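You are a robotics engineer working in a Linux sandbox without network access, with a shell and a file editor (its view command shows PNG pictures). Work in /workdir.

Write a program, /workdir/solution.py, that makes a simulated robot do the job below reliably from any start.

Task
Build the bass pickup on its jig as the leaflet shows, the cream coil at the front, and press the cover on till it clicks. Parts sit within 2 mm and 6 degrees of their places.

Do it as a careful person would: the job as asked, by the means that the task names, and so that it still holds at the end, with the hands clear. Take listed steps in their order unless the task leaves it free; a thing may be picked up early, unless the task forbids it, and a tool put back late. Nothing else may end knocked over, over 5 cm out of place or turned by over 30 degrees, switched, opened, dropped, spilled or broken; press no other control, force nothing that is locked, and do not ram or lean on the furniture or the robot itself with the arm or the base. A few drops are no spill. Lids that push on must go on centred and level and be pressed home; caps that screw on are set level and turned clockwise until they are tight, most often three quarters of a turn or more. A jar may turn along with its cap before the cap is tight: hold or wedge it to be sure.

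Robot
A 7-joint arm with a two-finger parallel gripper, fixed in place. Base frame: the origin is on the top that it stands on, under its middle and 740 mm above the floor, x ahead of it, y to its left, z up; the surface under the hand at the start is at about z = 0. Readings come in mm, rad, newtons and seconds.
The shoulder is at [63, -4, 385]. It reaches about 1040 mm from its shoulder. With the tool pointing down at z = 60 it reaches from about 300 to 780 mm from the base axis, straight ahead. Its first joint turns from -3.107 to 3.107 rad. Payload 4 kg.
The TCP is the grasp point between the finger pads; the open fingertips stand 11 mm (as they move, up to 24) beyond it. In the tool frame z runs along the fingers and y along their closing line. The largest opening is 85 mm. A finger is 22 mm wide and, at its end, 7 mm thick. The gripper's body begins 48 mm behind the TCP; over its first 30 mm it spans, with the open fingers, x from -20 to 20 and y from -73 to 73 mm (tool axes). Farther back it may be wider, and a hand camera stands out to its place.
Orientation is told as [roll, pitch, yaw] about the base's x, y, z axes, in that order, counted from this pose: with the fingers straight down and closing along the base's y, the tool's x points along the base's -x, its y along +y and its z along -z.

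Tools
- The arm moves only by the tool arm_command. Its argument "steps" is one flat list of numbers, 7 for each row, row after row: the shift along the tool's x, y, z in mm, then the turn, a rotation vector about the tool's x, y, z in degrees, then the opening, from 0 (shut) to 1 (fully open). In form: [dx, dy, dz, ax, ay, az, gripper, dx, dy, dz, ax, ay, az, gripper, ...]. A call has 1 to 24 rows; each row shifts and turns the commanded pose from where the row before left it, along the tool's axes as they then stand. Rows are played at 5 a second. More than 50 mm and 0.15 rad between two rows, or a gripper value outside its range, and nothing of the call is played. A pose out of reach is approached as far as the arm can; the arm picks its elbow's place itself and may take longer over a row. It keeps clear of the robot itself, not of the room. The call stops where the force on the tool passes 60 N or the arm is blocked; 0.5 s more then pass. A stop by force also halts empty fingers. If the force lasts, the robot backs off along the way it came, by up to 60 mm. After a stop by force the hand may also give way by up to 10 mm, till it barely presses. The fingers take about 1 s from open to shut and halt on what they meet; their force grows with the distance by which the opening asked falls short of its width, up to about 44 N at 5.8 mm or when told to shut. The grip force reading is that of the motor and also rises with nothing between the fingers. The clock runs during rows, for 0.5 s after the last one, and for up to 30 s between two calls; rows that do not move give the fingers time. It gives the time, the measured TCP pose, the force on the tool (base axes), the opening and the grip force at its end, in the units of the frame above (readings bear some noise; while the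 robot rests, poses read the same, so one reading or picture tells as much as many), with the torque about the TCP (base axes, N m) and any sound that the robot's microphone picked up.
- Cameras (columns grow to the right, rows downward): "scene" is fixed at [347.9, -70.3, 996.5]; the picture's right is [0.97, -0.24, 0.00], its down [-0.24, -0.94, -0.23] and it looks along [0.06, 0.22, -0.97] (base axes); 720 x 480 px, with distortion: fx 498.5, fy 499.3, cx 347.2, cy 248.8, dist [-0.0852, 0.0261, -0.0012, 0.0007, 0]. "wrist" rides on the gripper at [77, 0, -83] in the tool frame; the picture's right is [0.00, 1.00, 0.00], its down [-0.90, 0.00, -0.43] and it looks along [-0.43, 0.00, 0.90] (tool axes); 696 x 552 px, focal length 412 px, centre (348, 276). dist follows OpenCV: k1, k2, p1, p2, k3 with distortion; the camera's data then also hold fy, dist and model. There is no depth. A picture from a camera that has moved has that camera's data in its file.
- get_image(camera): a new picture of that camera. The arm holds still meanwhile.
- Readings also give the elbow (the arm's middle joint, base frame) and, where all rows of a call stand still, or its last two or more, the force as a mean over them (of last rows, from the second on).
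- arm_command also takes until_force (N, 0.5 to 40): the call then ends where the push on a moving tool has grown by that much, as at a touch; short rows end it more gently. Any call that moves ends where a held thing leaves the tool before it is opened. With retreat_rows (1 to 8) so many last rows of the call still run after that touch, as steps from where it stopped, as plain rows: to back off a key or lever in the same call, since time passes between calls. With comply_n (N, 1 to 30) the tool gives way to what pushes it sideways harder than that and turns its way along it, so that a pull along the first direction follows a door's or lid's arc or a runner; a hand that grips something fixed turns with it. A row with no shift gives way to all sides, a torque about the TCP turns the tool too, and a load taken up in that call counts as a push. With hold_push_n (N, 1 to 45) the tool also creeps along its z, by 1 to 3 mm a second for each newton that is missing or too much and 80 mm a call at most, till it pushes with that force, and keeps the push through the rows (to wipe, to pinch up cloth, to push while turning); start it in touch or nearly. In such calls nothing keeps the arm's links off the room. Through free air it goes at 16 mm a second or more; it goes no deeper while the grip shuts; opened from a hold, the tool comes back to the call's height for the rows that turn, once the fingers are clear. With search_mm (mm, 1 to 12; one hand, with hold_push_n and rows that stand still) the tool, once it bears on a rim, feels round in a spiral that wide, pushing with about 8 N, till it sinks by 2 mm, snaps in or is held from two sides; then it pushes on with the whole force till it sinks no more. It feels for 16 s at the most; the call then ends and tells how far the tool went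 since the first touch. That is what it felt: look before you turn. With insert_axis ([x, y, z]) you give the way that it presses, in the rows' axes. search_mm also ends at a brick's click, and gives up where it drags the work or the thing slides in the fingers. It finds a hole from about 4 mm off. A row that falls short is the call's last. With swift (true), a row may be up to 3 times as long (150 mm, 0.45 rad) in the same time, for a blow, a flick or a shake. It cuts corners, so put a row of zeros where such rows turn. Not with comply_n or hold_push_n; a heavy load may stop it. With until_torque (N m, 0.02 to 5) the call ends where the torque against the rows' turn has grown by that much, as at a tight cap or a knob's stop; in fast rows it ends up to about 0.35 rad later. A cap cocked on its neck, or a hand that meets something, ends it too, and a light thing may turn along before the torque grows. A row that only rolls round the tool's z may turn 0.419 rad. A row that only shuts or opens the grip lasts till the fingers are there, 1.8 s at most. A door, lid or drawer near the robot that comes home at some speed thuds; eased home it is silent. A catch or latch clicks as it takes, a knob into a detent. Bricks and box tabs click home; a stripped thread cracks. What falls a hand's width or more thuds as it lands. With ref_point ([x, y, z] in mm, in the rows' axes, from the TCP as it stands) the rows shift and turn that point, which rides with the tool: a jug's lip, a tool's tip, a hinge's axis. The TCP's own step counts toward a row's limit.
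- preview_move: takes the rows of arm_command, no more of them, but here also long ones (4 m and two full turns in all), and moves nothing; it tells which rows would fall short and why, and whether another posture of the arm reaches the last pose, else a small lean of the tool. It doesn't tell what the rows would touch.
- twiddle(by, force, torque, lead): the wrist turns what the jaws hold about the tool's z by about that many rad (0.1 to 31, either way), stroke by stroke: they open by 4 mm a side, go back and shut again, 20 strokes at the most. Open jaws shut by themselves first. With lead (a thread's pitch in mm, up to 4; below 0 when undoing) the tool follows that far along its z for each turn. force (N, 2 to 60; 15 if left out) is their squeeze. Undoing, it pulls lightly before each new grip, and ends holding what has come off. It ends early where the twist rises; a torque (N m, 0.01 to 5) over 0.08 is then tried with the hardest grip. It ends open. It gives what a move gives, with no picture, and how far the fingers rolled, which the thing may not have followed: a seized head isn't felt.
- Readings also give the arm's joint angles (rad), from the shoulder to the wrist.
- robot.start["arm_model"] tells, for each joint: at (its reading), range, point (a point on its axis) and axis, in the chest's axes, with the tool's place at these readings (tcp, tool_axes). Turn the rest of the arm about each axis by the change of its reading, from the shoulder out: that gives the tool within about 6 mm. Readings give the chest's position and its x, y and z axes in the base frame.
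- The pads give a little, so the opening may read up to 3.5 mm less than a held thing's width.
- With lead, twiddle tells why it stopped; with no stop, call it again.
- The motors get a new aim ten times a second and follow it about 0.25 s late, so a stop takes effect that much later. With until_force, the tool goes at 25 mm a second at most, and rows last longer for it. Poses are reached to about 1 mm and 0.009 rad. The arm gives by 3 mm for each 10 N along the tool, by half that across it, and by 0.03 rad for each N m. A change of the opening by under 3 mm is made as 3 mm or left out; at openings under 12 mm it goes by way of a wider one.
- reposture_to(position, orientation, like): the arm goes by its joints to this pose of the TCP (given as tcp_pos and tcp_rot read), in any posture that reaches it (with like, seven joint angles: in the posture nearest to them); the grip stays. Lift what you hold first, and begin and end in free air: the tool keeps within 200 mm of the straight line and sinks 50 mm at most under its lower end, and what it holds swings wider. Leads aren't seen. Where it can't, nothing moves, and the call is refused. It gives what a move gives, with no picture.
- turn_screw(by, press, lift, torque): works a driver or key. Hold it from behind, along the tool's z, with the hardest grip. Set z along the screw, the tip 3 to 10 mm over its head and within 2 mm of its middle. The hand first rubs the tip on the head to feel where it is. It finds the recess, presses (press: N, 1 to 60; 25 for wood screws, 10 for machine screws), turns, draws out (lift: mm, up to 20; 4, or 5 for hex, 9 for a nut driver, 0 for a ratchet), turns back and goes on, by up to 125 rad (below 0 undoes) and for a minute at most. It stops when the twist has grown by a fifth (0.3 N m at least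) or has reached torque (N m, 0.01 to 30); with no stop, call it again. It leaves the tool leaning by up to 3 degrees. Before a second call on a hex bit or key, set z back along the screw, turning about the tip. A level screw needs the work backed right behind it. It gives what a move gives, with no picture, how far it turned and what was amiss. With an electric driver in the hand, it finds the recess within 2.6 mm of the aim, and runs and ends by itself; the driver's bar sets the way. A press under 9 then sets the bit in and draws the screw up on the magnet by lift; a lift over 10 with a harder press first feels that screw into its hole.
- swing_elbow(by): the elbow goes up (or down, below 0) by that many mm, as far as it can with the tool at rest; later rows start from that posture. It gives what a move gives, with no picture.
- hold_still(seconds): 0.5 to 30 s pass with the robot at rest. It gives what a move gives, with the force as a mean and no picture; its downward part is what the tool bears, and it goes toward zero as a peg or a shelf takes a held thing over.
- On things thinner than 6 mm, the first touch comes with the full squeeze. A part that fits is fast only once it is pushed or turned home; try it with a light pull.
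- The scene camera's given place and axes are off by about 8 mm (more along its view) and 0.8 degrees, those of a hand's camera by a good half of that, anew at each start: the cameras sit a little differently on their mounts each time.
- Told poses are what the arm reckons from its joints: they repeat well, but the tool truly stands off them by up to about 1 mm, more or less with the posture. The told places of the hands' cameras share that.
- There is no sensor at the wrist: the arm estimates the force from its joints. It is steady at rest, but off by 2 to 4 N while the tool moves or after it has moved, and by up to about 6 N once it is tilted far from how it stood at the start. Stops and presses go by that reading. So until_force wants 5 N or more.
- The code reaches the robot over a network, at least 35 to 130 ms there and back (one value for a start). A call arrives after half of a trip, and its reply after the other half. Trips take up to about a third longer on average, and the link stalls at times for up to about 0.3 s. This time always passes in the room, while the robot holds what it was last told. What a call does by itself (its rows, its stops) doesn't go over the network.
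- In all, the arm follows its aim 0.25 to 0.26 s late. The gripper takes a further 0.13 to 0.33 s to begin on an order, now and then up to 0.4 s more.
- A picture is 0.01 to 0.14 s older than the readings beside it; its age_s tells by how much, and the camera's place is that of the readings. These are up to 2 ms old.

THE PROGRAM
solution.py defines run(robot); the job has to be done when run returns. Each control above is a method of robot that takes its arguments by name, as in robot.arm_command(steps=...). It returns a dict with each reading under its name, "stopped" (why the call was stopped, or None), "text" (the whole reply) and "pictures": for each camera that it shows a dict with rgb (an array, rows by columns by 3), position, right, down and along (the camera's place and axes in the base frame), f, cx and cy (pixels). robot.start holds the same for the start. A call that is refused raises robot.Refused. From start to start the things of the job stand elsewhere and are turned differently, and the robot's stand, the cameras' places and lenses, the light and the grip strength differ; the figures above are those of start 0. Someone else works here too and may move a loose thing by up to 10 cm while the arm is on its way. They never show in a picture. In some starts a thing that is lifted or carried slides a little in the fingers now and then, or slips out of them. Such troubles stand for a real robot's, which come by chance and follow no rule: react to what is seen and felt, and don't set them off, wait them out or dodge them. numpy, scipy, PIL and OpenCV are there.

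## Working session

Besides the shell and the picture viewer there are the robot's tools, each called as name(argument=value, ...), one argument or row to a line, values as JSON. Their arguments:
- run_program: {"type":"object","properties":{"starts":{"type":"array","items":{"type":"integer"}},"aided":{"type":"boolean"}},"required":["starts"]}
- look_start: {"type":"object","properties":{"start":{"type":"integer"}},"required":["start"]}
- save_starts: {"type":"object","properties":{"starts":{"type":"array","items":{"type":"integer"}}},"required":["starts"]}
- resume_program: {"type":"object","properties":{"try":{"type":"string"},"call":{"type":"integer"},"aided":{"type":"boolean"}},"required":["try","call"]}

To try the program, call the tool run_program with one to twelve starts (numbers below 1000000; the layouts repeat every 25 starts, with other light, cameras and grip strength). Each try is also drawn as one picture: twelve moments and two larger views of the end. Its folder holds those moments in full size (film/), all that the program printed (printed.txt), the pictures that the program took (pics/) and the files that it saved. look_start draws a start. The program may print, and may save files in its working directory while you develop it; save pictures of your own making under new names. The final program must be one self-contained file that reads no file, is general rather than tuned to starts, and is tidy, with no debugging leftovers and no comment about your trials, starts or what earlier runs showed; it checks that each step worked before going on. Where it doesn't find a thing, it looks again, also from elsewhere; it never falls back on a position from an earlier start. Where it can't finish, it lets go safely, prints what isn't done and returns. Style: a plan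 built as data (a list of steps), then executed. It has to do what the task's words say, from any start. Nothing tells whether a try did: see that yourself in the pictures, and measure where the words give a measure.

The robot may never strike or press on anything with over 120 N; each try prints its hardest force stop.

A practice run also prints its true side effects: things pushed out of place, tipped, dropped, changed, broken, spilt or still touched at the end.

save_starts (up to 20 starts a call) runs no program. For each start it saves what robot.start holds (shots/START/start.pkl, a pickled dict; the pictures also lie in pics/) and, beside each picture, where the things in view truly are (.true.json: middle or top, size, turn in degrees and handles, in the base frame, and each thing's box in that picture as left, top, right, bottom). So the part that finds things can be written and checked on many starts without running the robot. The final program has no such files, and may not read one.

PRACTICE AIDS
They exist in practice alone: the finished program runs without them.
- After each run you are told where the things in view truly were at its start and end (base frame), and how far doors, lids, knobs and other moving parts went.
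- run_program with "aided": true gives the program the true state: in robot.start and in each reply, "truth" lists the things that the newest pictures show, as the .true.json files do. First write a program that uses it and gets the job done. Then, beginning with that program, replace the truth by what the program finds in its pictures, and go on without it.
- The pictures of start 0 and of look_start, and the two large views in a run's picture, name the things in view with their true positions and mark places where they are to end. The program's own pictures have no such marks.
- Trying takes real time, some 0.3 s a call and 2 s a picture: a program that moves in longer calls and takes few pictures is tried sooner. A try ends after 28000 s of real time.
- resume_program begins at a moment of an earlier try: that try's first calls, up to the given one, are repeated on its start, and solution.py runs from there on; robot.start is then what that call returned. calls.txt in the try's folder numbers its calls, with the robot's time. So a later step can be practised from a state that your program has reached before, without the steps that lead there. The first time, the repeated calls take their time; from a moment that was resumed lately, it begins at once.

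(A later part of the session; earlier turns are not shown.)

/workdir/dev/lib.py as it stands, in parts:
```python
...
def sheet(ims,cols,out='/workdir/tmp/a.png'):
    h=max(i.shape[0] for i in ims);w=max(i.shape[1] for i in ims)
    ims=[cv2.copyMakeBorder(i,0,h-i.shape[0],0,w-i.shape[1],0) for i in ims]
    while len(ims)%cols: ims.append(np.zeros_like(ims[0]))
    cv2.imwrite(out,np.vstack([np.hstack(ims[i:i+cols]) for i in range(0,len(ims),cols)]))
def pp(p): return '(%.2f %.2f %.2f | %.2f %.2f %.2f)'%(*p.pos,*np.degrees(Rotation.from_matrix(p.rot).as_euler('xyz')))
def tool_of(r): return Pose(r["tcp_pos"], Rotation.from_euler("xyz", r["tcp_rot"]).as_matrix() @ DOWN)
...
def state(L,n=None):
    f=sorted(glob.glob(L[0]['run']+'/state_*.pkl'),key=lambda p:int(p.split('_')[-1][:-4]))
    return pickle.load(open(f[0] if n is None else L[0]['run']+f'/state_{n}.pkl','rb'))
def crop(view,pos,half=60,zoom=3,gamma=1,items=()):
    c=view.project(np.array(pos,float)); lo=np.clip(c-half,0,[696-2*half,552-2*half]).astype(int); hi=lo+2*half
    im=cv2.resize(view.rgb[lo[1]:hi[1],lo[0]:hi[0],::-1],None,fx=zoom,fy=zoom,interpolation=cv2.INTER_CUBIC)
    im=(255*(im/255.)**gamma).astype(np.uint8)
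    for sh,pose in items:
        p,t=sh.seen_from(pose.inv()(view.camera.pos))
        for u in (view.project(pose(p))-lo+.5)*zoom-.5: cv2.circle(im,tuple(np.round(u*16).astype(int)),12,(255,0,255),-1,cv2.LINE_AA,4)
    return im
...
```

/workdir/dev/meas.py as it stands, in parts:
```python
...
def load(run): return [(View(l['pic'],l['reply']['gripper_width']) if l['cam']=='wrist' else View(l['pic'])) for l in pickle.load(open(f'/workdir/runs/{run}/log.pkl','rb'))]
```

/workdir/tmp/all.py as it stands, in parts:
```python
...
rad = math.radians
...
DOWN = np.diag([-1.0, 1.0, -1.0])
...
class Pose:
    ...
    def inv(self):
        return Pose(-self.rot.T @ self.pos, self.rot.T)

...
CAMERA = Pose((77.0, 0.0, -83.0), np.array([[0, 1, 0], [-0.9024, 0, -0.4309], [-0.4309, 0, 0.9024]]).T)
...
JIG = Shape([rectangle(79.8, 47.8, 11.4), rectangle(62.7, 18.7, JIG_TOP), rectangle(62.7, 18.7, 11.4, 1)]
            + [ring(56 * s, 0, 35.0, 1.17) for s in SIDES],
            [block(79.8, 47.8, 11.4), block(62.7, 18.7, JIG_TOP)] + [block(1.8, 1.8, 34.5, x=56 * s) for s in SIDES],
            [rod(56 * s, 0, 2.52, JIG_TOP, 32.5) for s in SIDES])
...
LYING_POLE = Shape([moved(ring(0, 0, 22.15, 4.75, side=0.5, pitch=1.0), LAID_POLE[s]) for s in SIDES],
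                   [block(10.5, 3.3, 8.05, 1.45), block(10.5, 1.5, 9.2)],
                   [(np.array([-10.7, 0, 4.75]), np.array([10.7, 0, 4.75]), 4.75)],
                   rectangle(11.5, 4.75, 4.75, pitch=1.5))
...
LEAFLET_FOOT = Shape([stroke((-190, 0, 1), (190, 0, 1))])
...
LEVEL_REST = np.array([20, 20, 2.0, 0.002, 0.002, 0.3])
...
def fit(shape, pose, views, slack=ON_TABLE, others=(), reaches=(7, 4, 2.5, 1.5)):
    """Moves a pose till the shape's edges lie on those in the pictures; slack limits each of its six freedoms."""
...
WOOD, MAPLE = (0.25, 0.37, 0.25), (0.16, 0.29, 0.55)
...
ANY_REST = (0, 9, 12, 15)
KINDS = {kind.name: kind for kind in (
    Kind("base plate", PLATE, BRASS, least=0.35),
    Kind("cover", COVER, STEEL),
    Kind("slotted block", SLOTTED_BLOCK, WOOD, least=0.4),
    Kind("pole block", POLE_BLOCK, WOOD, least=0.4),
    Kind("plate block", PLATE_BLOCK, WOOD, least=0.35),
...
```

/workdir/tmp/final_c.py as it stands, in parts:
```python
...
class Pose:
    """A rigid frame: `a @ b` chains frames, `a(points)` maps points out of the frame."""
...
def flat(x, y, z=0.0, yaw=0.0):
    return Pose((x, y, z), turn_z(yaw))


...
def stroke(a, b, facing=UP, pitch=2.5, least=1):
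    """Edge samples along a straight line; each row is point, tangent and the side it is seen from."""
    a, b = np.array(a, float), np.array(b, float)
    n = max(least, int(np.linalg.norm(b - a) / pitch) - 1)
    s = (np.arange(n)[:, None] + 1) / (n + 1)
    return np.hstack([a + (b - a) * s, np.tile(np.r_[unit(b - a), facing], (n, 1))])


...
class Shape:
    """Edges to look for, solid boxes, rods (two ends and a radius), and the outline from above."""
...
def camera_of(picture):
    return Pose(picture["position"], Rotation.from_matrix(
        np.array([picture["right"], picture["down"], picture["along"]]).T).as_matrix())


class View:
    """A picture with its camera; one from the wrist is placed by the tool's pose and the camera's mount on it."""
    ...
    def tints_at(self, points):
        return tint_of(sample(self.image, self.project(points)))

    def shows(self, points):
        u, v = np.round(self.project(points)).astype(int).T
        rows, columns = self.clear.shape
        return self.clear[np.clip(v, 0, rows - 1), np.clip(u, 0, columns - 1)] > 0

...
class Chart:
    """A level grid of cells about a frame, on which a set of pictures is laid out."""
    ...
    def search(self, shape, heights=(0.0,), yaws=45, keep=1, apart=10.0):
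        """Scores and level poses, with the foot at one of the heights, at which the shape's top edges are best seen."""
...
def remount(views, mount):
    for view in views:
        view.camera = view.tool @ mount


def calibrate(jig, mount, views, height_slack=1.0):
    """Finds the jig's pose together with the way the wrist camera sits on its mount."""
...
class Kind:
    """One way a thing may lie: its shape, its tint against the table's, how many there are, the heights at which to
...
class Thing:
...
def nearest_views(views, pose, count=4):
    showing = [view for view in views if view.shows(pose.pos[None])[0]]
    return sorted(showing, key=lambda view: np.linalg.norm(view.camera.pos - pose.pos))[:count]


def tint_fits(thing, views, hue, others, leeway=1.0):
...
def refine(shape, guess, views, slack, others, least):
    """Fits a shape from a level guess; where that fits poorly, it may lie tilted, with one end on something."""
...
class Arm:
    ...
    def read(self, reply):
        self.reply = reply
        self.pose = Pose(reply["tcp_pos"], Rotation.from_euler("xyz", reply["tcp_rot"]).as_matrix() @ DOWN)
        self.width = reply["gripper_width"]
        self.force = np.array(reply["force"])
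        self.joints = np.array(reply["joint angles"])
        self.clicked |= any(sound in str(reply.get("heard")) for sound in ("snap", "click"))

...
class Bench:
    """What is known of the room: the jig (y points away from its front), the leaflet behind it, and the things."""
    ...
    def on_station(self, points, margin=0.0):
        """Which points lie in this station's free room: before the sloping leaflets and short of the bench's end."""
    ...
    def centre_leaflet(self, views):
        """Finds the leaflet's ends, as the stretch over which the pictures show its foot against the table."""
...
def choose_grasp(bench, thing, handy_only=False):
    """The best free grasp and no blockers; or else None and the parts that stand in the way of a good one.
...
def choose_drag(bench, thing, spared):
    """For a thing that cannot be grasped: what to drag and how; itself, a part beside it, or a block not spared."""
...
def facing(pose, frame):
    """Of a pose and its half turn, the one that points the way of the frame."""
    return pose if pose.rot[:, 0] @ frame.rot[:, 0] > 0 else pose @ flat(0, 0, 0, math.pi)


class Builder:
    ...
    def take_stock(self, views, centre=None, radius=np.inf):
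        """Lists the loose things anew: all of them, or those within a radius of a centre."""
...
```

View /workdir/tmp/a.png

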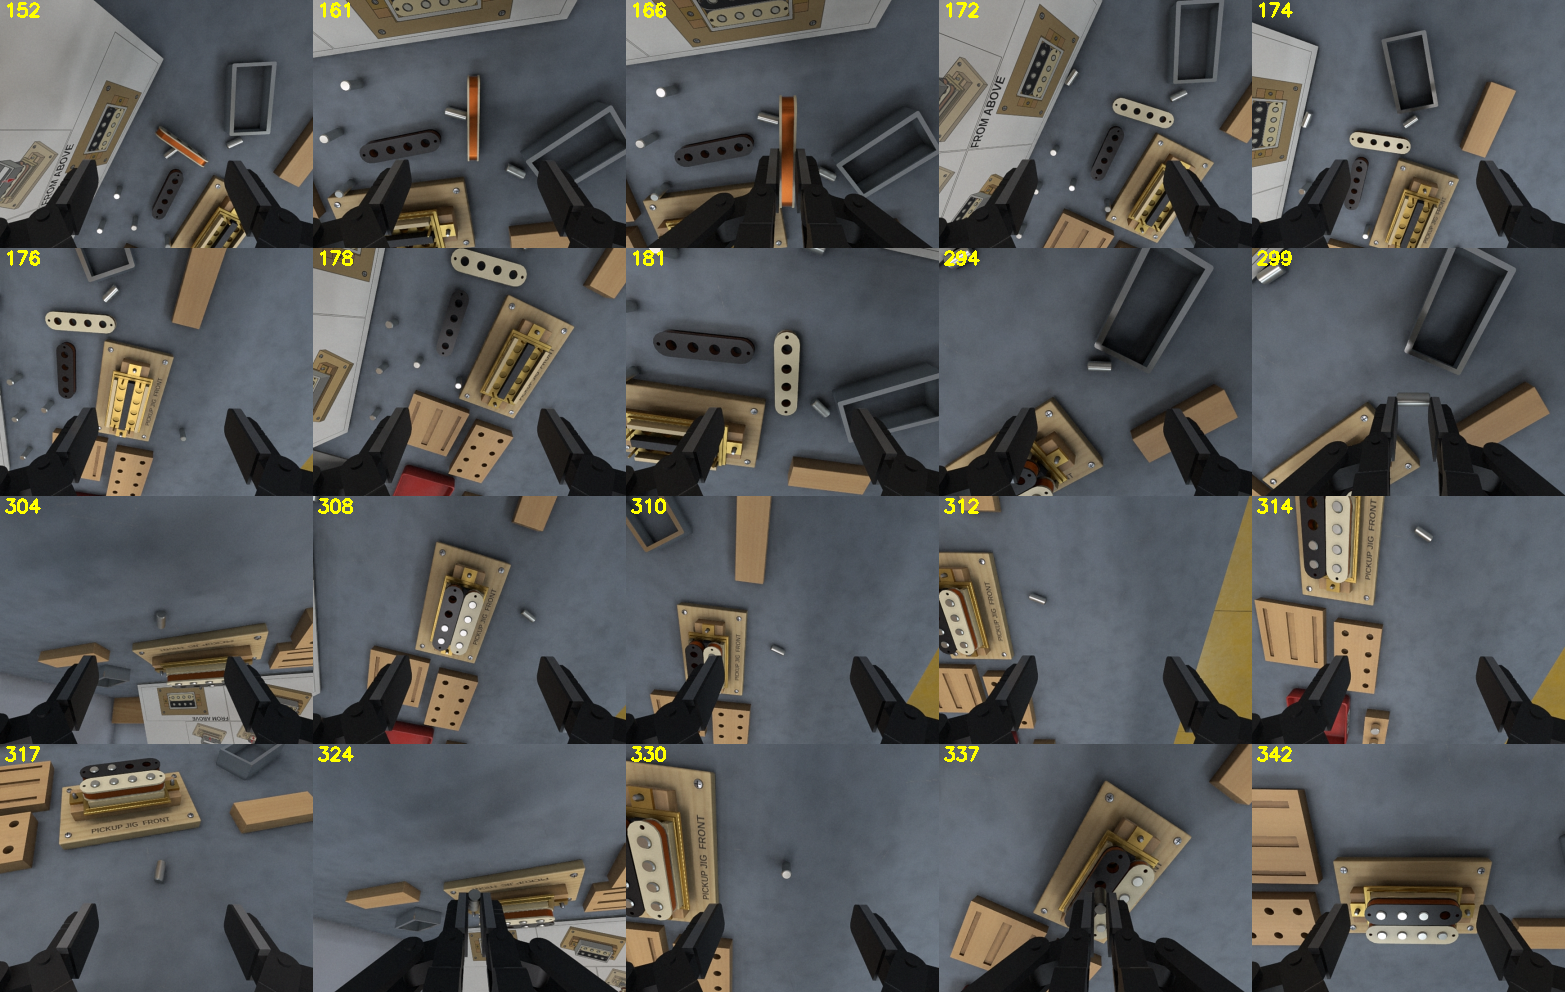

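```bash
cd /workdir; cat dev/vis0.py | sed -n 1,153p; cat dev/vis1.py; cat dev/fit.py
```

```text
# ---------------------------------------------------------------- outlines

def stroke(a, b, facing=UP, pitch=2.5, least=1):
    """Edge samples along a straight line; each row is point, tangent and the side it is seen from."""
    a, b = np.array(a, float), np.array(b, float)
    n = max(least, int(np.linalg.norm(b - a) / pitch) - 1)
    s = (np.arange(n)[:, None] + 1) / (n + 1)
    return np.hstack([a + (b - a) * s, np.tile(np.r_[unit(b - a), facing], (n, 1))])


def ring(x, y, z, radius, start=0.0, sweep=2 * math.pi, side=0, pitch=2.0):
    """Edge samples along a level arc, seen from above (side 0), from outside (side 1) or from in between."""
    n = max(10, int(abs(sweep) * radius / pitch))
    t = start + sweep * (np.arange(n) + 0.5) / n
    out = np.stack([np.cos(t), np.sin(t), 0 * t], 1)
    return np.hstack([[x, y, z] + radius * out, np.cross(UP, out), unit(side * out + (1 - side) * UP)])


def rectangle(hx, hy, z, side=0, x=0.0, y=0.0, pitch=2.5, least=1):
    corners = [(x + hx, y - hy, z), (x + hx, y + hy, z), (x - hx, y + hy, z), (x - hx, y - hy, z)]
    outward = [(1, 0, 0), (0, 1, 0), (-1, 0, 0), (0, -1, 0)]
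    return np.vstack([stroke(a, b, np.multiply(out, side) if side else UP, pitch, least)
                      for a, b, out in zip(corners, corners[1:] + corners[:1], outward)])


def oval(half, radius, z, side=0):
    return np.vstack([edge for s in (1, -1) for edge in (
        ring(s * half, 0, z, radius, -s * math.pi / 2, math.pi, side),
        stroke((-half, s * radius, z), (half, s * radius, z), (0, s * side, 0) if side else UP))])


def moved(edges, pose):
    return np.hstack([pose(edges[:, :3]), edges[:, 3:6] @ pose.rot.T, edges[:, 6:] @ pose.rot.T])


def rod(x, y, radius, foot, top):
    return np.array([x, y, foot]), np.array([x, y, top]), radius


class Shape:
    """Edges to look for, solid boxes, rods (two ends and a radius), and the outline from above."""

    def __init__(self, edges, boxes=(), rods=(), outline=None):
        self.edges = np.vstack(edges)
        self.boxes = np.array(boxes, float).reshape(-1, 2, 3)
        self.rods = rods
        self.reach = np.abs(self.boxes).max(initial=0.0)
        self.outline = self.edges[self.edges[:, 8] > 0.5] if outline is None else outline

    def seen_from(self, eye):
        """Points and tangents of the edges that face an eye given in the shape's own frame."""
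        rows = [self.edges]
        for start, end, radius in self.rods:
            aside = np.cross(unit(end - start), eye - start)
            toward = unit(np.cross(aside, end - start))
            share = min(1.0, radius / np.linalg.norm(aside))
            for side in SIDES:
                out = radius * (share * toward + side * math.sqrt(1 - share ** 2) * unit(aside))
                rows.append(stroke(start + out, end + out, toward, 1.5))
        rows = np.vstack(rows)
        faces = np.sum(unit(eye - rows[:, :3]) * rows[:, 6:], 1) > 0.15
        return rows[faces, :3], rows[faces, 3:6]


def hidden_by(boxes, points, eye):
    """Which points lie behind one of the boxes, all given in one frame."""
    ray = eye - points
    ray = np.where(np.abs(ray) < 1e-6, 1e-6, ray)
    t = (boxes[:, :, None, :] - points) / ray
    near, far = t.min(1).max(2), t.max(1).min(2)
    return ((near < far) & (far > 0.004) & (near < 1)).any(0)


def sample(image, uv):
    return cv2.remap(image, np.asarray(uv, np.float32), None, cv2.INTER_LINEAR)


def tint_of(rgb):
    """Colour as the logarithms of red over green, green over blue, and brightness."""
    logs = np.log(rgb + 6)
    return np.stack([logs[..., 0] - logs[..., 1], logs[..., 1] - logs[..., 2], logs.mean(-1)], -1)


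def camera_of(picture):
    return Pose(picture["position"], Rotation.from_matrix(
        np.array([picture["right"], picture["down"], picture["along"]]).T).as_matrix())


class View:
    """A picture with its camera; one from the wrist is placed by the tool's pose and the camera's mount on it."""

    def __init__(self, picture, tool=None, mount=None, width=None):
        self.tool = tool
        self.camera = camera_of(picture) if tool is None else tool @ mount
        self.focal = np.array([picture["f"], picture.get("fy", picture["f"])])
        self.centre = np.array([picture["cx"], picture["cy"]]) - 0.5
        self.dist = picture.get("dist")
        self.rgb = picture["rgb"]
        self.image = cv2.GaussianBlur(self.rgb.astype(np.float32), (0, 0), 0.8)
        self.noise = max(0.25, float(np.median(np.linalg.norm(self.image[::3, 2:] - self.image[::3, :-2], axis=2))) / 2)
        self.clear = np.zeros(self.rgb.shape[:2], np.uint8)
        self.clear[4:-4, 4:-4] = 1
        if tool is not None:
            stand = np.minimum(STAND_BOXES, (np.inf, np.inf, 230.0))
            own = np.zeros_like(self.clear)
            for corners in self.project(np.vstack([tool(corners_of(finger_boxes(width))), corners_of(stand)])):
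                cv2.fillConvexPoly(own, cv2.convexHull(np.round(corners).astype(np.int32)), 1)
            self.clear[cv2.dilate(own, np.ones((7, 7), np.uint8)) > 0] = 0

    def unmasked(self):
        view = copy.copy(self)
        view.clear = np.pad(np.ones_like(self.clear[4:-4, 4:-4]), 4)
        return view

    def project(self, points):
        local = (points - self.camera.pos) @ self.camera.rot
        xy = local[..., :2] / np.maximum(local[..., 2:], 5.0)
        if self.dist is not None:
            k1, k2, p1, p2, k3 = self.dist
            x, y = np.clip(xy[..., 0], -1.3, 1.3), np.clip(xy[..., 1], -1.3, 1.3)
            r2 = x * x + y * y
            gain = 1 + r2 * (k1 + r2 * (k2 + r2 * k3))
            xy = np.stack([x * gain + 2 * p1 * x * y + p2 * (r2 + 2 * x * x),
                           y * gain + p1 * (r2 + 2 * y * y) + 2 * p2 * x * y], -1)
        return xy * self.focal + self.centre

    def tints_at(self, points):
        return tint_of(sample(self.image, self.project(points)))

    def shows(self, points):
        u, v = np.round(self.project(points)).astype(int).T
        rows, columns = self.clear.shape
        return self.clear[np.clip(v, 0, rows - 1), np.clip(u, 0, columns - 1)] > 0

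    def edges_near(self, points, tangents, reach):
        """For each point: the image normal, how far along it the best edge lies, and that edge's clarity (0 to 1)."""
        uv = self.project(points)
        along = unit(self.project(points + 0.2 * tangents) - uv)
        normal = along[:, ::-1] * (1, -1)
        offsets = np.arange(-math.ceil(reach) - 1.5, math.ceil(reach) + 1.6, 0.5)
        profile = sum(sample(self.image, (uv + s * along)[:, None] + offsets[:, None] * normal[:, None])
                      for s in (-1.8, 0.0, 1.8)) / 3
        slope = np.linalg.norm(profile[:, 3:] - profile[:, :-3], axis=2) / 1.5 / self.noise
        offsets = (offsets[3:] + offsets[:-3]) / 2
        before, here, after = slope[:, :-2], slope[:, 1:-1], slope[:, 2:]
        clarity = np.where((here >= before) & (here > after), here ** 2 / (here ** 2 + 9), 0)
        best = np.argmax(clarity * here ** 0.3 * np.exp(-0.5 * (offsets[1:-1] / reach) ** 2), 1)
        k = np.arange(len(uv))
        bend = np.minimum(before[k, best] - 2 * here[k, best] + after[k, best], -1e-6)
        shift = offsets[1:-1][best] + np.clip(0.25 * (before[k, best] - after[k, best]) / bend, -0.3, 0.3)
        return normal, shift, clarity[k, best]


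# ---------------------------------------------------------------- searching pictures

LEVEL = 3.0


class Chart:
    """A level grid of cells about a frame, on which a set of pictures is laid out."""

    def __init__(self, views, frame, half_x, half_y, cell):
        self.frame, self.cell = frame, cell
        x, y = np.meshgrid(np.arange(-half_x, half_x, cell), np.arange(-half_y, half_y, cell))
        self.ground = frame(np.dstack([x, y, 0 * x]))
        self.size = x.shape
        self.padded = [cv2.getOptimalDFTSize(n + int(90 / cell)) for n in self.size]
        self.views = views
        self.spectra = {}

    def blend(self, z, layer_of):
        """The mean of a layer made from each picture as it would lie at height z; steep views count most."""
        total, weights = 0.0, np.full(self.size, 1e-3, np.float32)
        points = (self.ground + (0, 0, z)).astype(np.float32)
        for view in self.views:
            uv = view.project(points).astype(np.float32)
            seen = cv2.erode(cv2.remap(view.clear, uv, None, cv2.INTER_NEAREST), None) > 0
            if seen.any():
                weight = seen * np.clip(unit(view.camera.pos - points)[..., 2] - 0.35, 0, 1) ** 2
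                total = total + weight * layer_of(sample(view.image, uv), seen)
                weights += weight
        return total / weights

    @staticmethod
    def edge_layer(image, seen):
        """Edges as complex numbers of twice their direction, near 1 in size where they are clear."""
        gx, gy = cv2.Sobel(image, -1, 1, 0), cv2.Sobel(image, -1, 0, 1)
        xx, yy, xy = (np.einsum("ijk,ijk->ij", a, b) for a, b in ((gx, gx), (gy, gy), (gx, gy)))
        return (yy - xx - 2j * xy) / (xx + yy + 12 * np.median((xx + yy)[seen]) + 1)

    def spectrum(self, level):
        if level not in self.spectra:
            field = np.zeros(self.size) + self.blend(level * LEVEL, self.edge_layer)
            self.spectra[level] = fft.fft2(field.astype(np.complex64), self.padded)
        return self.spectra[level]

    def search(self, shape, heights=(0.0,), yaws=45, keep=1, apart=10.0):
        """Scores and level poses, with the foot at one of the heights, at which the shape's top edges are best seen."""
        edges = shape.outline
        levels = np.round(edges[:, 2] / LEVEL).astype(int)
        best, best_yaw, best_z = np.zeros((3,) + self.size)
        for yaw in np.arange(yaws) * math.pi / yaws:
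            place = (edges[:, 0] + 1j * edges[:, 1]) * np.exp(1j * yaw) / self.cell
            cells = np.round([place.imag, place.real]).astype(int)
            doubled = ((edges[:, 3] + 1j * edges[:, 4]) * np.exp(1j * yaw)) ** 2 / len(edges)
            patterns = {}
            for level in set(levels):
                pattern = np.zeros(self.padded, np.complex64)
                np.add.at(pattern, tuple(cells[:, levels == level]), doubled[levels == level])
                patterns[level] = fft.fft2(pattern).conj()
            for z in heights:
                product = sum(self.spectrum(level + round(z / LEVEL)) * pattern for level, pattern in patterns.items())
                score = fft.ifft2(product).real[:self.size[0], :self.size[1]]
                better = score > best
                best[better], best_yaw[better], best_z[better] = score[better], yaw, z
        peaks = np.argwhere((best == ndimage.maximum_filter(best, int(2 * apart / self.cell) | 1)) & (best > 0.05))
        return [(best[cell], flat(*self.ground[cell][:2], best_z[cell], self.frame.yaw + best_yaw[cell]))
                for cell in sorted(map(tuple, peaks), key=lambda cell: -best[cell])[:keep]]


def in_sight(view, points, things):
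    seen = view.shows(points)
    for thing in things:
        into = thing.pose.inv()
        if np.linalg.norm(into(points[0])) < thing.shape.reach + 160:
            seen &= ~hidden_by(thing.shape.boxes, into(points), into(view.camera.pos))
    return seen


def match(view, shape, pose, others, reach):
    """Compares the edges of a shape with a picture.

    Gives, for each edge point in sight, how its place in the picture changes with the shape's pose (6 columns)
    and with the camera's (6 more), how far off it is in pixels, and how clear the edge is.
    """
    eye = pose.inv()(view.camera.pos)
    local, tangents = shape.seen_from(eye)
    points = pose(local)
    seen = ~hidden_by(shape.boxes, local, eye) & in_sight(view, points, others) if len(local) else np.zeros(0, bool)
    if not seen.any():
        return np.zeros((0, 12)), np.zeros(0), np.zeros(0)
    normal, miss, clarity = view.edges_near(points[seen], tangents[seen] @ pose.rot.T, reach)
    ahead = view.camera.inv()(points[seen])
    gain = np.c_[normal, -np.sum(normal * ahead[:, :2], 1) / ahead[:, 2]] * view.focal[0] / ahead[:, 2:]
    own = gain @ view.camera.rot.T @ pose.rot
    return np.c_[own, np.cross(local[seen], own), -gain, -np.cross(ahead, gain)], miss, clarity


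def solve(matches, reach, slack, strayed):
    """The step that best explains the matches, with outliers played down, and how well they then agree (0 to 1)."""
    slopes, miss, clarity = map(np.concatenate, zip(*matches))
    slopes, stiffness = slopes[:, :len(slack)], 1 / np.square(slack)
    step = np.zeros(len(slack))
    for scale in np.geomspace(reach, 0.3 * reach, 5):
        weight = clarity / (1 + ((miss - slopes @ step) / scale) ** 2) ** 2 / scale ** 2 / 4
        step = np.linalg.solve(slopes.T * weight @ slopes + np.diag(stiffness),
                               slopes.T @ (weight * miss) - stiffness * strayed)
    return step, np.sum(clarity * np.exp(-((miss - slopes @ step) / 0.9) ** 2)) / (len(miss) + 5)


def stepped(pose, step):
    return pose @ Pose(step[:3], turn(step[3:6]))


ON_TABLE = np.array([20, 20, 0.6, 0.002, 0.002, 0.3])
AS_BEFORE = np.array([20, 20, 0.15, 0.002, 0.002, 0.3])
LEVEL_REST = np.array([20, 20, 2.0, 0.002, 0.002, 0.3])
ROLLING = np.array([0, 0, 0, 0.15, 0, 0])
PROPPED = np.array([20, 20, 10, 0.06, 0.3, 0.3])
ANYHOW = np.array([20, 20, 10, 0.3, 0.3, 0.3])


def fit(shape, pose, views, slack=ON_TABLE, others=(), reaches=(7, 4, 2.5, 1.5)):
    """Moves a pose till the shape's edges lie on those in the pictures; slack limits each of its six freedoms."""
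    strayed, score = np.zeros(6), 0.0
    for reach in reaches:
        step, score = solve([match(view, shape, pose, others, reach) for view in views], reach, slack, strayed)
        pose, strayed = stepped(pose, step), strayed + step
    return pose, score


def best_fit(shape, guesses, *args, doubt=0.0):
    """The best of the fits from several guesses; doubt marks each down for every mm it lies off the first guess."""
    ends = corners_of(shape.boxes[:1])[0]

    def merit(result):
        return result[1] - doubt * np.linalg.norm(result[0](ends) - guesses[0](ends), axis=1).mean()
    return max((fit(shape, guess, *args) for guess in guesses), key=merit)


def along(pose):
    """Guesses along a shape's length, since one end edge is easily taken for another."""
    return [pose @ flat(shift, 0) for shift in (0, 2.5, -2.5, 5, -5, 8, -8)]


def remount(views, mount):
    for view in views:
        view.camera = view.tool @ mount


def calibrate(jig, mount, views, height_slack=1.0):
    """Finds the jig's pose together with the way the wrist camera sits on its mount."""
    slack = np.array([30, 30, height_slack, 0.002, 0.002, 0.2, 8, 8, 8, 0.012, 0.012, 0.012])
    strayed = np.zeros(12)
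    remount(views, mount)
    for reach in (20, 14, 9, 6, 4, 2.5, 1.5, 1.5):
        step, score = solve([match(view, JIG, jig, (), reach) for view in views], reach, slack, strayed)
        jig, mount, strayed = stepped(jig, step), stepped(mount, step[6:]), strayed + step
        remount(views, mount)
    return jig, mount, score
```

```bash
cd /workdir; cat dev/shapes.py
```

```text
# ---------------------------------------------------------------- the things, in mm, each about the middle of its foot

HOLES = (-28.5, -9.5, 9.5, 28.5)
ROW = 11.65
JIG_TOP = 25.6


def slab(hx, hy, top, *more_edges):
    edges = [rectangle(hx, hy, top, least=8), rectangle(hx, hy, 0.0, 1, least=8), *more_edges]
    return Shape(edges, [block(hx, hy, top)])


JIG = Shape([rectangle(79.8, 47.8, 11.4), rectangle(62.7, 18.7, JIG_TOP), rectangle(62.7, 18.7, 11.4, 1)]
            + [ring(56 * s, 0, 35.0, 1.17) for s in SIDES],
            [block(79.8, 47.8, 11.4), block(62.7, 18.7, JIG_TOP)] + [block(1.8, 1.8, 34.5, x=56 * s) for s in SIDES],
            [rod(56 * s, 0, 2.52, JIG_TOP, 32.5) for s in SIDES])

PLATE = Shape([rectangle(47.5, 27.3, 2.7), rectangle(47.5, 27.3, 0.0, 1), rectangle(44.0, 25.0, 5.9),
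               rectangle(41.08, 5.38, 5.9), rectangle(41.08, 5.38, 2.95, -1)]
              + [rectangle(41.08, 3.0, 5.9, y=20.9 * s) for s in SIDES]
              + [ring(56 * s, 0, 2.95, 2.72) for s in SIDES]
              + [stroke((63 * s, -8, 2.95), (63 * s, 8, 2.95), pitch=1.5) for s in SIDES]
              + [stroke((48 * s, 8.04 * t, 2.95), (63 * s, 8.04 * t, 2.95), pitch=1.5) for s, t in QUARTERS]
              + [ring(x, ROW * s, 5.9, 4.97) for x in HOLES for s in SIDES],
              [block(47.5, 27.3, 2.7), block(63, 8, 2.7), block(43.8, 24.8, 2.9)]
              + [block(43.8, 6.2, 5.7, y=ROW * s) for s in SIDES]
              + [block(1.3, 1.3, 19, x=39.5 * s, y=ROW * t) for s, t in QUARTERS],
              [rod(39.5 * s, ROW * t, 1.29, 6.0, 16.0) for s, t in QUARTERS])

COIL = Shape([oval(32.55, 11.3, 11.0)] + [ring(x, 0, 11.0, 4.8) for x in HOLES]
             + [ring(39.5 * s, 0, 11.0, 1.53) for s in SIDES],
             [block(35, 11.2, 10.9), block(40, 8.3, 10.9), block(43.2, 3.7, 10.9)])

COIL_ON_EDGE = Shape([moved(oval(32.55, radius, y, 0.5), Pose((0, 0, 11.3), turn([s * math.pi / 2, 0, 0])))
                      for s in SIDES for radius, y in ((11.3, 5.5), (10.8, 4.2))]
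                     + [stroke((43.0 * s, -4, 13.5), (43.0 * s, 4, 13.5), least=8) for s in SIDES],
                     [block(36, 4.1, 21.5), block(42.5, 5.3, 13, 9)], outline=rectangle(42, 4.4, 21.0))

COVER = Shape([rectangle(46.7, 27.3, 23.0), rectangle(42.5, 21.9, 23.0), rectangle(46.7, 27.3, 0.0, 1)],
              [block(46.6, 2.6, 22.9, y=24.6 * s) for s in SIDES] + [block(2.0, 27.2, 22.9, x=44.6 * s) for s in SIDES])

POLE = Shape([ring(0, 0, 23.0, 3.9, pitch=1.0), ring(0, 0, 22.15, 4.75, side=0.5),
              ring(0, 0, 0.85, 4.75, side=1, pitch=1.2)],
             [block(4.3, 1.8, 22.1), block(1.8, 4.3, 22.1), block(3.3, 3.3, 22.1), block(2.7, 2.7, 22.9)],
             [rod(0, 0, 4.75, 0.8, 22.2)])
LAID_POLE = {s: Pose((-11.5 * s, 0, 4.75), turn([0, s * math.pi / 2, 0])) for s in SIDES}
LYING_POLE = Shape([moved(ring(0, 0, 22.15, 4.75, side=0.5, pitch=1.0), LAID_POLE[s]) for s in SIDES],
                   [block(10.5, 3.3, 8.05, 1.45), block(10.5, 1.5, 9.2)],
                   [(np.array([-10.7, 0, 4.75]), np.array([10.7, 0, 4.75]), 4.75)],
                   rectangle(11.5, 4.75, 4.75, pitch=1.5))

BAR = slab(40.5, 4.95, 10.0)
SPACER = slab(40.4, 2.42, 10.0)
FLAT_SPACER = slab(40.4, 4.95, 4.9)
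LEANING_SPACER = Shape([moved(rectangle(40.4, half, rise, least=8), Pose((0, 0, 2.3), turn([rad(roll), 0, 0])))
                        for half, rise, roll in ((4.95, 2.45, -28), (2.45, 4.95, 62), (2.45, 4.95, -118))],
                       [block(40.3, 3.5, 3.0), block(40.3, 1.5, 5.0, y=-2)], outline=rectangle(40.4, 5.5, 2.0))
SLOTTED_BLOCK = slab(52, 46, 12.0, rectangle(41, 5.5, 12.0))
POLE_BLOCK = slab(64, 34, 16.0)
PLATE_BLOCK = slab(50, 18, 16.0)
TRAY = slab(62.5, 52.5, 22.0)
SLOTS = {SLOTTED_BLOCK: (-34, 0, 34), PLATE: (-20.9, 0, 20.9)}
LEAFLET_FOOT = Shape([stroke((-190, 0, 1), (190, 0, 1))])
```

```bash
cd /workdir; cat >> dev/lib.py <<'E'
def plain_views(run,jig):
    """views of a run without log: told cameras, calibrated on the jig"""
    V={}
    for f in sorted(glob.glob(f'/workdir/runs/{run}/pics/*wrist.png')):
        n=int(f.split('/')[-1].split('_')[0]); pic=json.load(open(f[:-3]+'json')); pic['rgb']=cv2.imread(f)[...,::-1].copy()
        V[n]=View(pic,camera_of(pic)@CAMERA.inv(),CAMERA,85.)
    first=[v for v in list(V.values())[1:20] if v.shows(jig.pos[None])[0]]
    jig,m,sc=calibrate(jig,CAMERA,first); remount(V.values(),m); print('cal',pp(jig),sc)
    b=Builder.__new__(Builder); b.bench=bench=Bench(); b.empty_spots=[]; b.perches={}; b.fitted={}
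    vs=list(V.values())[1:20]
    ground = jig(np.mgrid[-250:300:10, -150:170:10, 0:1].reshape(3, -1).T)
    bench.hue = np.median(vs[0].tints_at(ground[vs[0].shows(ground)][None])[0], 0)[:2]
    feet = Chart(vs[:3], flat(*jig((30, 215, 0))[:2], 0, jig.yaw), 200, 70, 1.5).search(LEAFLET_FOOT, yaws=120)
    bench.jig, bench.leaflet = flat(*jig.pos,jig.yaw), facing(feet[0][1], jig)
    bench.built=[Thing(Kind("jig", JIG, WOOD), jig)]; bench.centre_leaflet(vs)
    return V,b
E
cat > tmp/t.py <<'E'
exec(open('/workdir/dev/lib.py').read())
V,b=plain_views('051_start222',flat(601,-276,0,rad(-45)))
bench=b.bench
print('leaflet',pp(bench.jig.inv()@bench.leaflet))
p=np.array([802,-208,0.]); print('pole in leaflet frame',bench.leaflet.inv()(p), bench.on_station(p,3))
vs=[V[n] for n in V if 344<=n<=368]
near=nearest_views(vs,flat(*p))
pose,sc=fit(LYING_POLE,flat(*p,rad(-48)),near,LEVEL_REST,(),(4,2.5,1.5)); print(pp(pose),sc,bench.leaflet.inv()(pose.pos), tint_fits(Thing(KINDS['lying pole piece'],pose),near,bench.hue,[]))
ch=Chart(vs,flat(*p[:2],0,bench.jig.yaw),100,100,1.5)
for s,g in ch.search(LYING_POLE,ANY_REST,45,8,6.0): print('%.2f'%s,pp(g),bench.leaflet.inv()(g.pos))
line_=Shape([stroke((-190,0,0),(190,0,0))])
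sheet([crop(v,p,40,4,1,[(line_,bench.leaflet)]) for v in near]+[crop(V[n],p,40,4,1,[(line_,bench.leaflet)]) for n in (172,174,294,299)],4)
E
python tmp/t.py
```

```text
cal (600.60 -276.38 0.09 | 0.03 0.01 -44.95) 0.8556950874171879
leaflet (-15.50 197.50 -0.09 | 0.00 0.00 0.00)
pole in leaflet frame [109.73  -6.82   0.  ] [ True]
(802.32 -207.03 -0.41 | -0.00 0.00 -47.82) 0.5171620108994162 [109.27  -5.9   -0.41] True
0.70 (810.09 -158.14 12.00 | 0.00 0.00 -44.95) [80.23 34.18 12.  ]
0.69 (820.70 -168.74 12.00 | 0.00 0.00 -36.95) [95.23 34.18 12.  ]
0.69 (823.91 -191.01 15.00 | 0.00 0.00 -44.95) [113.23  20.68  15.  ]
0.69 (815.40 -163.44 12.00 | 0.00 0.00 -44.95) [87.73 34.18 12.  ]
0.67 (813.29 -180.41 15.00 | 0.00 0.00 -44.95) [98.23 20.68 15.  ]
0.67 (801.65 -206.94 0.00 | 0.00 0.00 131.05) [108.73  -6.32   0.  ]
0.67 (803.74 -170.88 15.00 | 0.00 0.00 -44.95) [84.73 20.68 15.  ]
0.66 (836.63 -184.64 12.00 | 0.00 0.00 -44.95) [117.73  34.18  12.  ]
```

View /workdir/tmp/a.png

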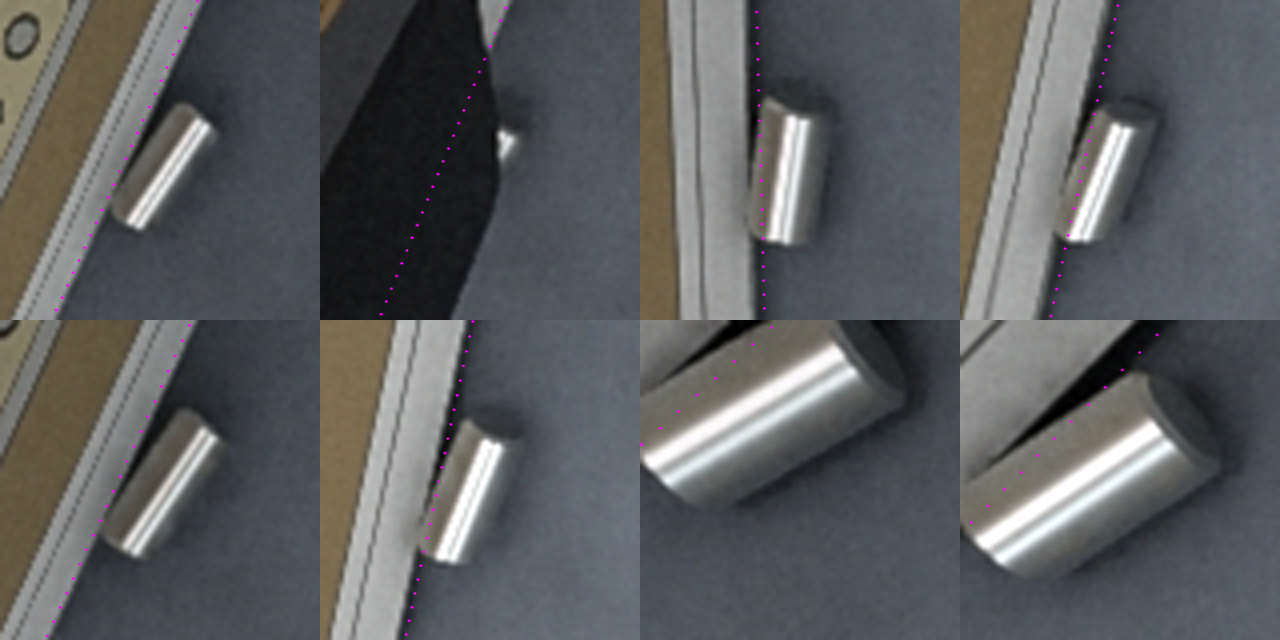

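```bash
cd /workdir; cat > tmp/t.py <<'E'
exec(open('/workdir/dev/lib.py').read())
V,b=plain_views('051_start222',flat(601,-276,0,rad(-45)))
bench=b.bench
p=np.array([802,-208,0.])
for lo,hi in((344,368),(371,394),(398,420)):
  vs=[V[n] for n in V if lo<=n<=hi]
  ch=Chart(vs,flat(*bench.jig.pos[:2],0,bench.jig.yaw),400,310,1.5)
  G=ch.search(LYING_POLE,ANY_REST,45,1000,6.0)
  print(len(vs),[(k,round(s,2)) for k,(s,g) in enumerate(G) if np.linalg.norm(g.pos-p)<6], G[199][0], sum(bench.on_station(g.pos*(1,1,0),3)[0] for s,g in G[:200]))
  for s,g in G:
      if np.linalg.norm(g.pos-p)<6:
          t=Thing(KINDS['lying pole piece'],g); near=nearest_views(vs,g)
          print(pp(g),tint_fits(t,near,bench.hue,[]),refine(LYING_POLE,g,near,LEVEL_REST,[],.42)[1])
  bench.loose=[]; b.take_stock(vs)
# foot as found with the first calibration
vs=list(V.values())[1:3]
for v in vs: v.camera=v.tool@CAMERA
jig,m,sc=calibrate(flat(601,-276,0,rad(-45)),CAMERA,vs[:1]); print(pp(jig),sc)
remount(list(V.values())[1:5],m); vs=list(V.values())[1:4]
feet = Chart(vs, flat(*jig((30, 215, 0))[:2], 0, jig.yaw), 200, 70, 1.5).search(LEAFLET_FOOT, yaws=120)
print(pp(bench.leaflet.inv()@facing(feet[0][1],jig)))
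E
python tmp/t.py
```

```text
cal (600.60 -276.38 0.09 | 0.03 0.01 -44.95) 0.8556950874171879
12 [(6, np.float64(0.66))] 0.38867491483688354 117
(801.71 -207.26 0.00 | 0.00 0.00 131.05) True 0.5128667239612716
   stock cover 0.85 (791.79 -368.35 0.27 | 0.00 0.00 -14.93)
   stock slotted block 0.89 (541.68 -121.45 0.27 | 0.00 0.00 -45.62)
   stock pole block 0.94 (455.04 -173.32 0.35 | 0.00 0.00 -44.95)
   stock plate block 0.87 (689.04 -435.43 -0.28 | 0.00 0.00 -45.00)
   stock tray 0.68 (391.31 -22.40 -0.57 | 0.00 0.00 -44.91)
   stock bar 0.46 (664.75 -332.08 1.61 | 0.00 0.00 44.95)
   stock lying pole piece 0.58 (802.27 -206.95 -0.45 | 0.00 0.00 132.50)
   stock lying pole piece 0.42 (684.84 -312.03 6.61 | 0.00 0.00 45.20)
12 [(0, np.float64(0.67))] 0.3900259733200073 111
(801.71 -207.26 0.00 | 0.00 0.00 131.05) True 0.4816875724759356
   stock cover 0.84 (791.79 -368.32 0.31 | 0.00 0.00 -14.94)
   stock slotted block 0.88 (541.80 -121.43 0.18 | 0.00 0.00 -45.63)
   stock pole block 0.92 (455.10 -173.14 0.12 | 0.00 0.00 -44.99)
   stock plate block 0.91 (688.99 -435.42 -0.53 | 0.00 0.00 -45.01)
   stock tray 0.64 (392.16 -22.65 -0.05 | 0.00 0.00 -45.05)
   stock bar 0.44 (655.36 -341.55 2.00 | 0.00 0.00 44.98)
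   stock lying pole piece 0.58 (802.45 -207.27 -0.15 | 0.00 0.00 133.23)
12 [(0, np.float64(0.74))] 0.3888847231864929 115
(801.71 -207.26 0.00 | 0.00 0.00 127.05) True 0.5305198206663629
   stock cover 0.85 (791.79 -368.24 0.20 | 0.00 0.00 -14.92)
   stock slotted block 0.89 (541.83 -121.42 0.70 | 0.00 0.00 -45.65)
   stock pole block 0.91 (455.02 -173.23 0.26 | 0.00 0.00 -44.96)
   stock plate block 0.92 (689.03 -435.39 -0.32 | 0.00 0.00 -44.94)
   stock tray 0.67 (391.58 -22.22 -0.49 | 0.00 0.00 -44.97)
   stock bar 0.45 (655.99 -340.99 2.10 | 0.00 0.00 44.99)
   stock lying pole piece 0.64 (802.62 -206.83 -0.89 | 0.00 0.00 132.79)
(596.51 -277.83 -0.06 | -0.01 0.01 -45.14) 0.9064633712997825
(30.28 -3.97 0.00 | 0.00 0.00 -0.19)
```

```bash
cd /workdir; cat > tmp/t.py <<'E'
exec(open('/workdir/dev/lib.py').read())
V,b=plain_views('051_start222',flat(601,-276,0,rad(-45)))
bench=b.bench
for u in (-150,-60,30,110,170):
  row=[]
  for v,yaw in ((-4,0),(-5,0),(-6,-3),(-8,15),(-10,40),(-12,90)):
    t=Thing(KINDS['lying pole piece'],bench.leaflet@flat(u,v,0,rad(yaw))); bench.loose=[t]
    g,_=choose_grasp(bench,t)
    row.append('none:'+str(choose_drag(bench,t,[])[0] is not None) if g is None else pp(t.pose.inv()@g.tool@Pose(rot=DOWN)).replace('.00','')+' w%d'%g.width)
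  print(u,*row,sep='\n    ')
E
python tmp/t.py; grep -h "^leaflet\|^jig" runs/049_*/trace.txt | grep -o "leaflet (.*" | cut -c1-60 | head -24
```

```text
cal (600.60 -276.38 0.09 | 0.03 0.01 -44.95) 0.8556950874171879
-150
    (-0 -11.82 26.03 | -0 -8 90) w23
    (0 -10.50 24.73 | 0 0 90) w23
    (0 -10.50 24.73 | 0 0 97) w23
    (0 -10.50 24.73 | 0 0 83) w23
    (0 -10.50 24.73 | 0 0 60) w23
    (-6 0 24.49 | 0 0 0) w9
-60
    (0 -10.50 24.73 | 0 0 90) w23
    (0 -10.50 24.73 | 0 0 90) w23
    (0 -10.50 24.73 | 0 0 90) w23
    (-0 -10.50 24.73 | 0 0 83) w23
    (0 -10.50 24.73 | 0 0 60) w23
    (-6 0 24.49 | 0 0 0) w9
30
    (0 -10.50 24.73 | 0 0 90) w23
    (0 -10.50 24.73 | 0 0 90) w23
    (0 -10.50 24.73 | 0 0 90) w23
    (-0 -10.50 24.73 | 0 0 83) w23
    (-0 -10.50 24.73 | 0 0 60) w23
    (-21.63 -0 23.37 | 0 55 180) w9
110
    (0 -12.17 27.16 | 0 24 -90) w23
    (-0.33 -13.18 26.85 | 0 16 -97) w23
    (0 -10.70 26.85 | 0 16 -90) w23
    (-1.01 -8.05 27.16 | 0 24 -104) w23
    (-14.18 -1.70 26.59 | -0 16 -142) w9
    (-21.63 -0 23.37 | 0 55 180) w9
170
    (-2.39 -17.60 26.25 | 0 40 -104) w23
    (-1.61 -16.94 26.96 | 0 32 -104) w23
    (-1.61 -16.94 26.96 | 0 32 -104) w23
    (-3.32 -13.75 26.96 | 0 32 -120) w23
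    (-18.77 0 26.67 | 0 32 180) w9
    (-12.57 1.64 26.67 | -0 32 166) w9
leaflet (82.47 174.05 -0.23 | -0.07 -0.01 -1.17) 0.002727022
leaflet (122.43 173.25 -0.07 | -0.09 0.00 -1.17)
leaflet (4.43 208.03 0.05 | -0.02 -0.04 -4.11) 0.0031478868 
leaflet (24.36 206.60 0.54 | -0.02 -0.08 -4.11)
leaflet (34.26 204.90 0.20 | -0.02 -0.05 -5.86) 0.0024734465
leaflet (46.20 203.67 0.11 | -0.03 -0.06 -5.86)
leaflet (-6.28 218.53 0.28 | -0.03 0.05 1.57) 0.0027257593 0
leaflet (41.72 219.84 0.00 | -0.04 0.06 1.57)
leaflet (-2.14 199.44 0.99 | -0.07 -0.03 -1.83) 0.0032267724
leaflet (33.84 198.29 0.13 | -0.08 -0.02 -1.82)
leaflet (21.52 226.19 0.85 | -0.05 -0.00 -4.48) 0.0028877766
leaflet (33.49 225.24 0.19 | -0.05 0.00 -4.48)
leaflet (-3.89 224.88 0.17 | -0.05 0.01 -2.71) 0.0022648755 
leaflet (0.11 224.69 -0.02 | -0.06 0.02 -2.70)
leaflet (61.90 179.42 -0.17 | -0.10 0.08 1.31) 0.0029805165 
leaflet (109.89 180.51 -0.29 | -0.13 0.09 1.31)
leaflet (36.96 179.15 -0.73 | 0.00 0.11 4.40) 0.0019840817 0
leaflet (76.83 182.23 -0.57 | 0.01 0.12 4.40)
leaflet (46.61 224.95 -0.09 | -0.09 0.03 -4.62) 0.0041505056
leaflet (42.62 225.26 -0.24 | -0.11 0.03 -4.61)
leaflet (8.05 198.71 -0.08 | -0.02 0.05 4.90) 0.002981287 0.
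leaflet (59.85 203.16 0.14 | -0.02 0.06 4.91)
leaflet (39.73 210.00 0.05 | 0.01 0.06 1.79) 0.0033530567 0.
leaflet (23.75 209.49 -0.14 | -0.00 0.08 1.79)
```

```bash
cd /workdir; cat > tmp/t.py <<'E'
exec(open('/workdir/dev/lib.py').read())
def true_leaflet(start):
    for f in glob.glob(f'/workdir/shots/{start%25}/**/*.true.json',recursive=True):
        d=json.load(open(f)); d=d if isinstance(d,list) else d.get('things') or list(d.values())[0]
        for t in d:
            if t['name']=='leaflet': return t
for run in sorted(glob.glob('/workdir/runs/049_*'))+sorted(glob.glob('/workdir/runs/046_*')):
    name=run.split('/')[-1]; start=int(name.split('start')[1])
    L=pickle.load(open(run+'/log.pkl','rb')); s=state([{'run':run}])
    m=Pose(*s['mount']); jig=Pose(*s['jig']); old=Pose(*s['leaflet'])
    n=next(k for k,l in enumerate(L) if np.allclose(l['mount'][0],m.pos))
    V=[View(l['pic'],tool_of(l['reply']),m,l['reply']['gripper_width']) for l in L[:n]]
    t=true_leaflet(start)
    out=[]
    for vs in (V[:3],V):
        feet=Chart(vs, flat(*jig((30, 215, 0))[:2], 0, jig.yaw), 200, 70, 1.5).search(LEAFLET_FOOT, yaws=120)
        out.append(facing(feet[0][1],jig))
    out.append(fit(LEAFLET_FOOT,flat(*old.pos[:2],0,old.yaw),V,np.array([.01,10,.01,.001,.001,.03]),(),(9,6,4,2.5))[0])
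    if t is None: print(name,'no truth'); continue
    T=facing(flat(*t['centre'][:2],0,rad(t['turn'])),jig)@flat(0,-96)
    print(name,n,' | '.join('%5.1f %5.1f'%tuple(-p.inv()(T(np.array([(-180,0,0),(180,0,0)])))[:,1]) for p in [old]+out))
E
python tmp/t.py
```

```text
049_start323 no truth
049_start324 no truthTraceback (most recent call last):
  File "/workdir/tmp/t.py", line 20, in <module>
    T=facing(flat(*t['centre'][:2],0,rad(t['turn'])),jig)@flat(0,-96)
                                         ~^^^^^^^^
KeyError: 'turn'
```

```bash
cd /workdir; grep -l leaflet shots/*/pics/*.true.json shots/*/*.true.json 2>/dev/null | wc -l; f=$(grep -l leaflet shots/*/pics/*.true.json | head -1); python -c "
import json;d=json.load(open('$f'));print([t for t in d if t['name']=='leaflet'])"; sed -i "s/    if t is None: print(name,'no truth'); continue/    /; s/^    T=facing.*/    T=out[1]/" tmp/t.py; sed -i "s/for p in \[old\]+out))/for p in [old]+out), t and '%.1f'%out[1].inv()(t['centre'])[1])/" tmp/t.py; python tmp/t.py
```

```text
12
049_start323 20  -2.9  -0.8 |   0.4   0.4 |   0.0  -0.0 |  -0.1   2.1 None
049_start324 20  -4.4  -1.9 |  -0.4  -0.4 |   0.0  -0.0 |   0.5  -1.7 None
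049_start325 20  -1.4  -0.5 |  -0.2  -0.2 |   0.0  -0.0 |  -0.5  -1.1 96.1
049_start326 20   1.1   1.5 |  -0.2  -0.2 |  -0.0  -0.0 |  -1.3  -0.3 None
049_start327 20   2.0   9.4 |  -3.5   5.9 |  -0.0  -0.0 |  -0.9   5.0 None
049_start328 20   6.0   6.2 |  -0.3  -0.3 |  -0.0  -0.0 |   1.0   6.3 97.0
049_start329 20   1.0   2.9 |   0.6   0.6 |   0.0  -0.0 |  -2.1   3.3 None
049_start330 20   1.1  -9.5 |   4.4  -5.0 |  -0.0  -0.0 |   2.3  -1.6 None
049_start331 20  -1.2  -1.8 |   0.2   0.2 |  -0.0  -0.0 |   1.8   2.1 None
049_start332 20   3.1   2.3 |  -0.4  -0.4 |  -0.0  -0.0 |   1.7  -1.3 97.3
049_start333 20  -3.3  -0.8 |   0.4   0.4 |  -0.0  -0.0 |   1.0  -1.2 None
049_start334 20   4.2   6.1 |   0.1   0.1 |  -0.0  -0.0 |  -1.6   7.3 None
046_start110 20  -1.3  -2.5 |  -0.1  -0.1 |   0.0  -0.0 |  -0.3  -1.2 None
046_start312 20   3.2   2.8 |   0.4   0.4 |  -0.0   0.0 |  -0.8   1.4 None
046_start313 20   1.6   3.5 |   0.6   0.6 |  -0.0  -0.0 |  -1.8   4.0 None
046_start314 20  -3.7  -2.2 |  -0.1  -0.1 |  -0.0  -0.0 |   0.8  -2.1 None
046_start315 20  -2.3  -1.4 |  -0.4  -0.4 |  -0.0  -0.0 |   1.5  -0.2 45.7
046_start316 20   4.6   3.4 |   0.0  -0.0 |   0.0  -0.0 |  -1.8   1.9 None
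046_start317 20   1.3   4.0 |  -0.2  -0.2 |  -0.0  -0.0 |  -1.6   0.8 48.2
046_start318 20  -1.7  -2.5 |  -0.2  -0.2 |  -0.0  -0.0 |  -0.1   0.7 None
046_start319 20   2.9   1.6 |  -0.0  -0.0 |  -0.0  -0.0 |   1.2  -0.2 None
046_start320 20   4.6   4.9 |  -0.1  -0.1 |  -0.0  -0.0 |  -0.7   0.5 None
046_start321 20  -3.7  -0.4 |   0.2   0.2 |  -0.0  -0.0 |  -1.0  -0.4 None
046_start322 20  -1.7  -2.0 |  -1.5  -1.5 |  -0.0   0.0 |   0.6  -2.3 74.3Traceback (most recent call last):
  File "<string>", line 2, in <module>
    import json;d=json.load(open('shots/0/pics/000_scene.true.json'));print([t for t in d if t['name']=='leaflet'])
                                                                                             ~^^^^^^^^
TypeError: string indices must be integers, not 'str'
```

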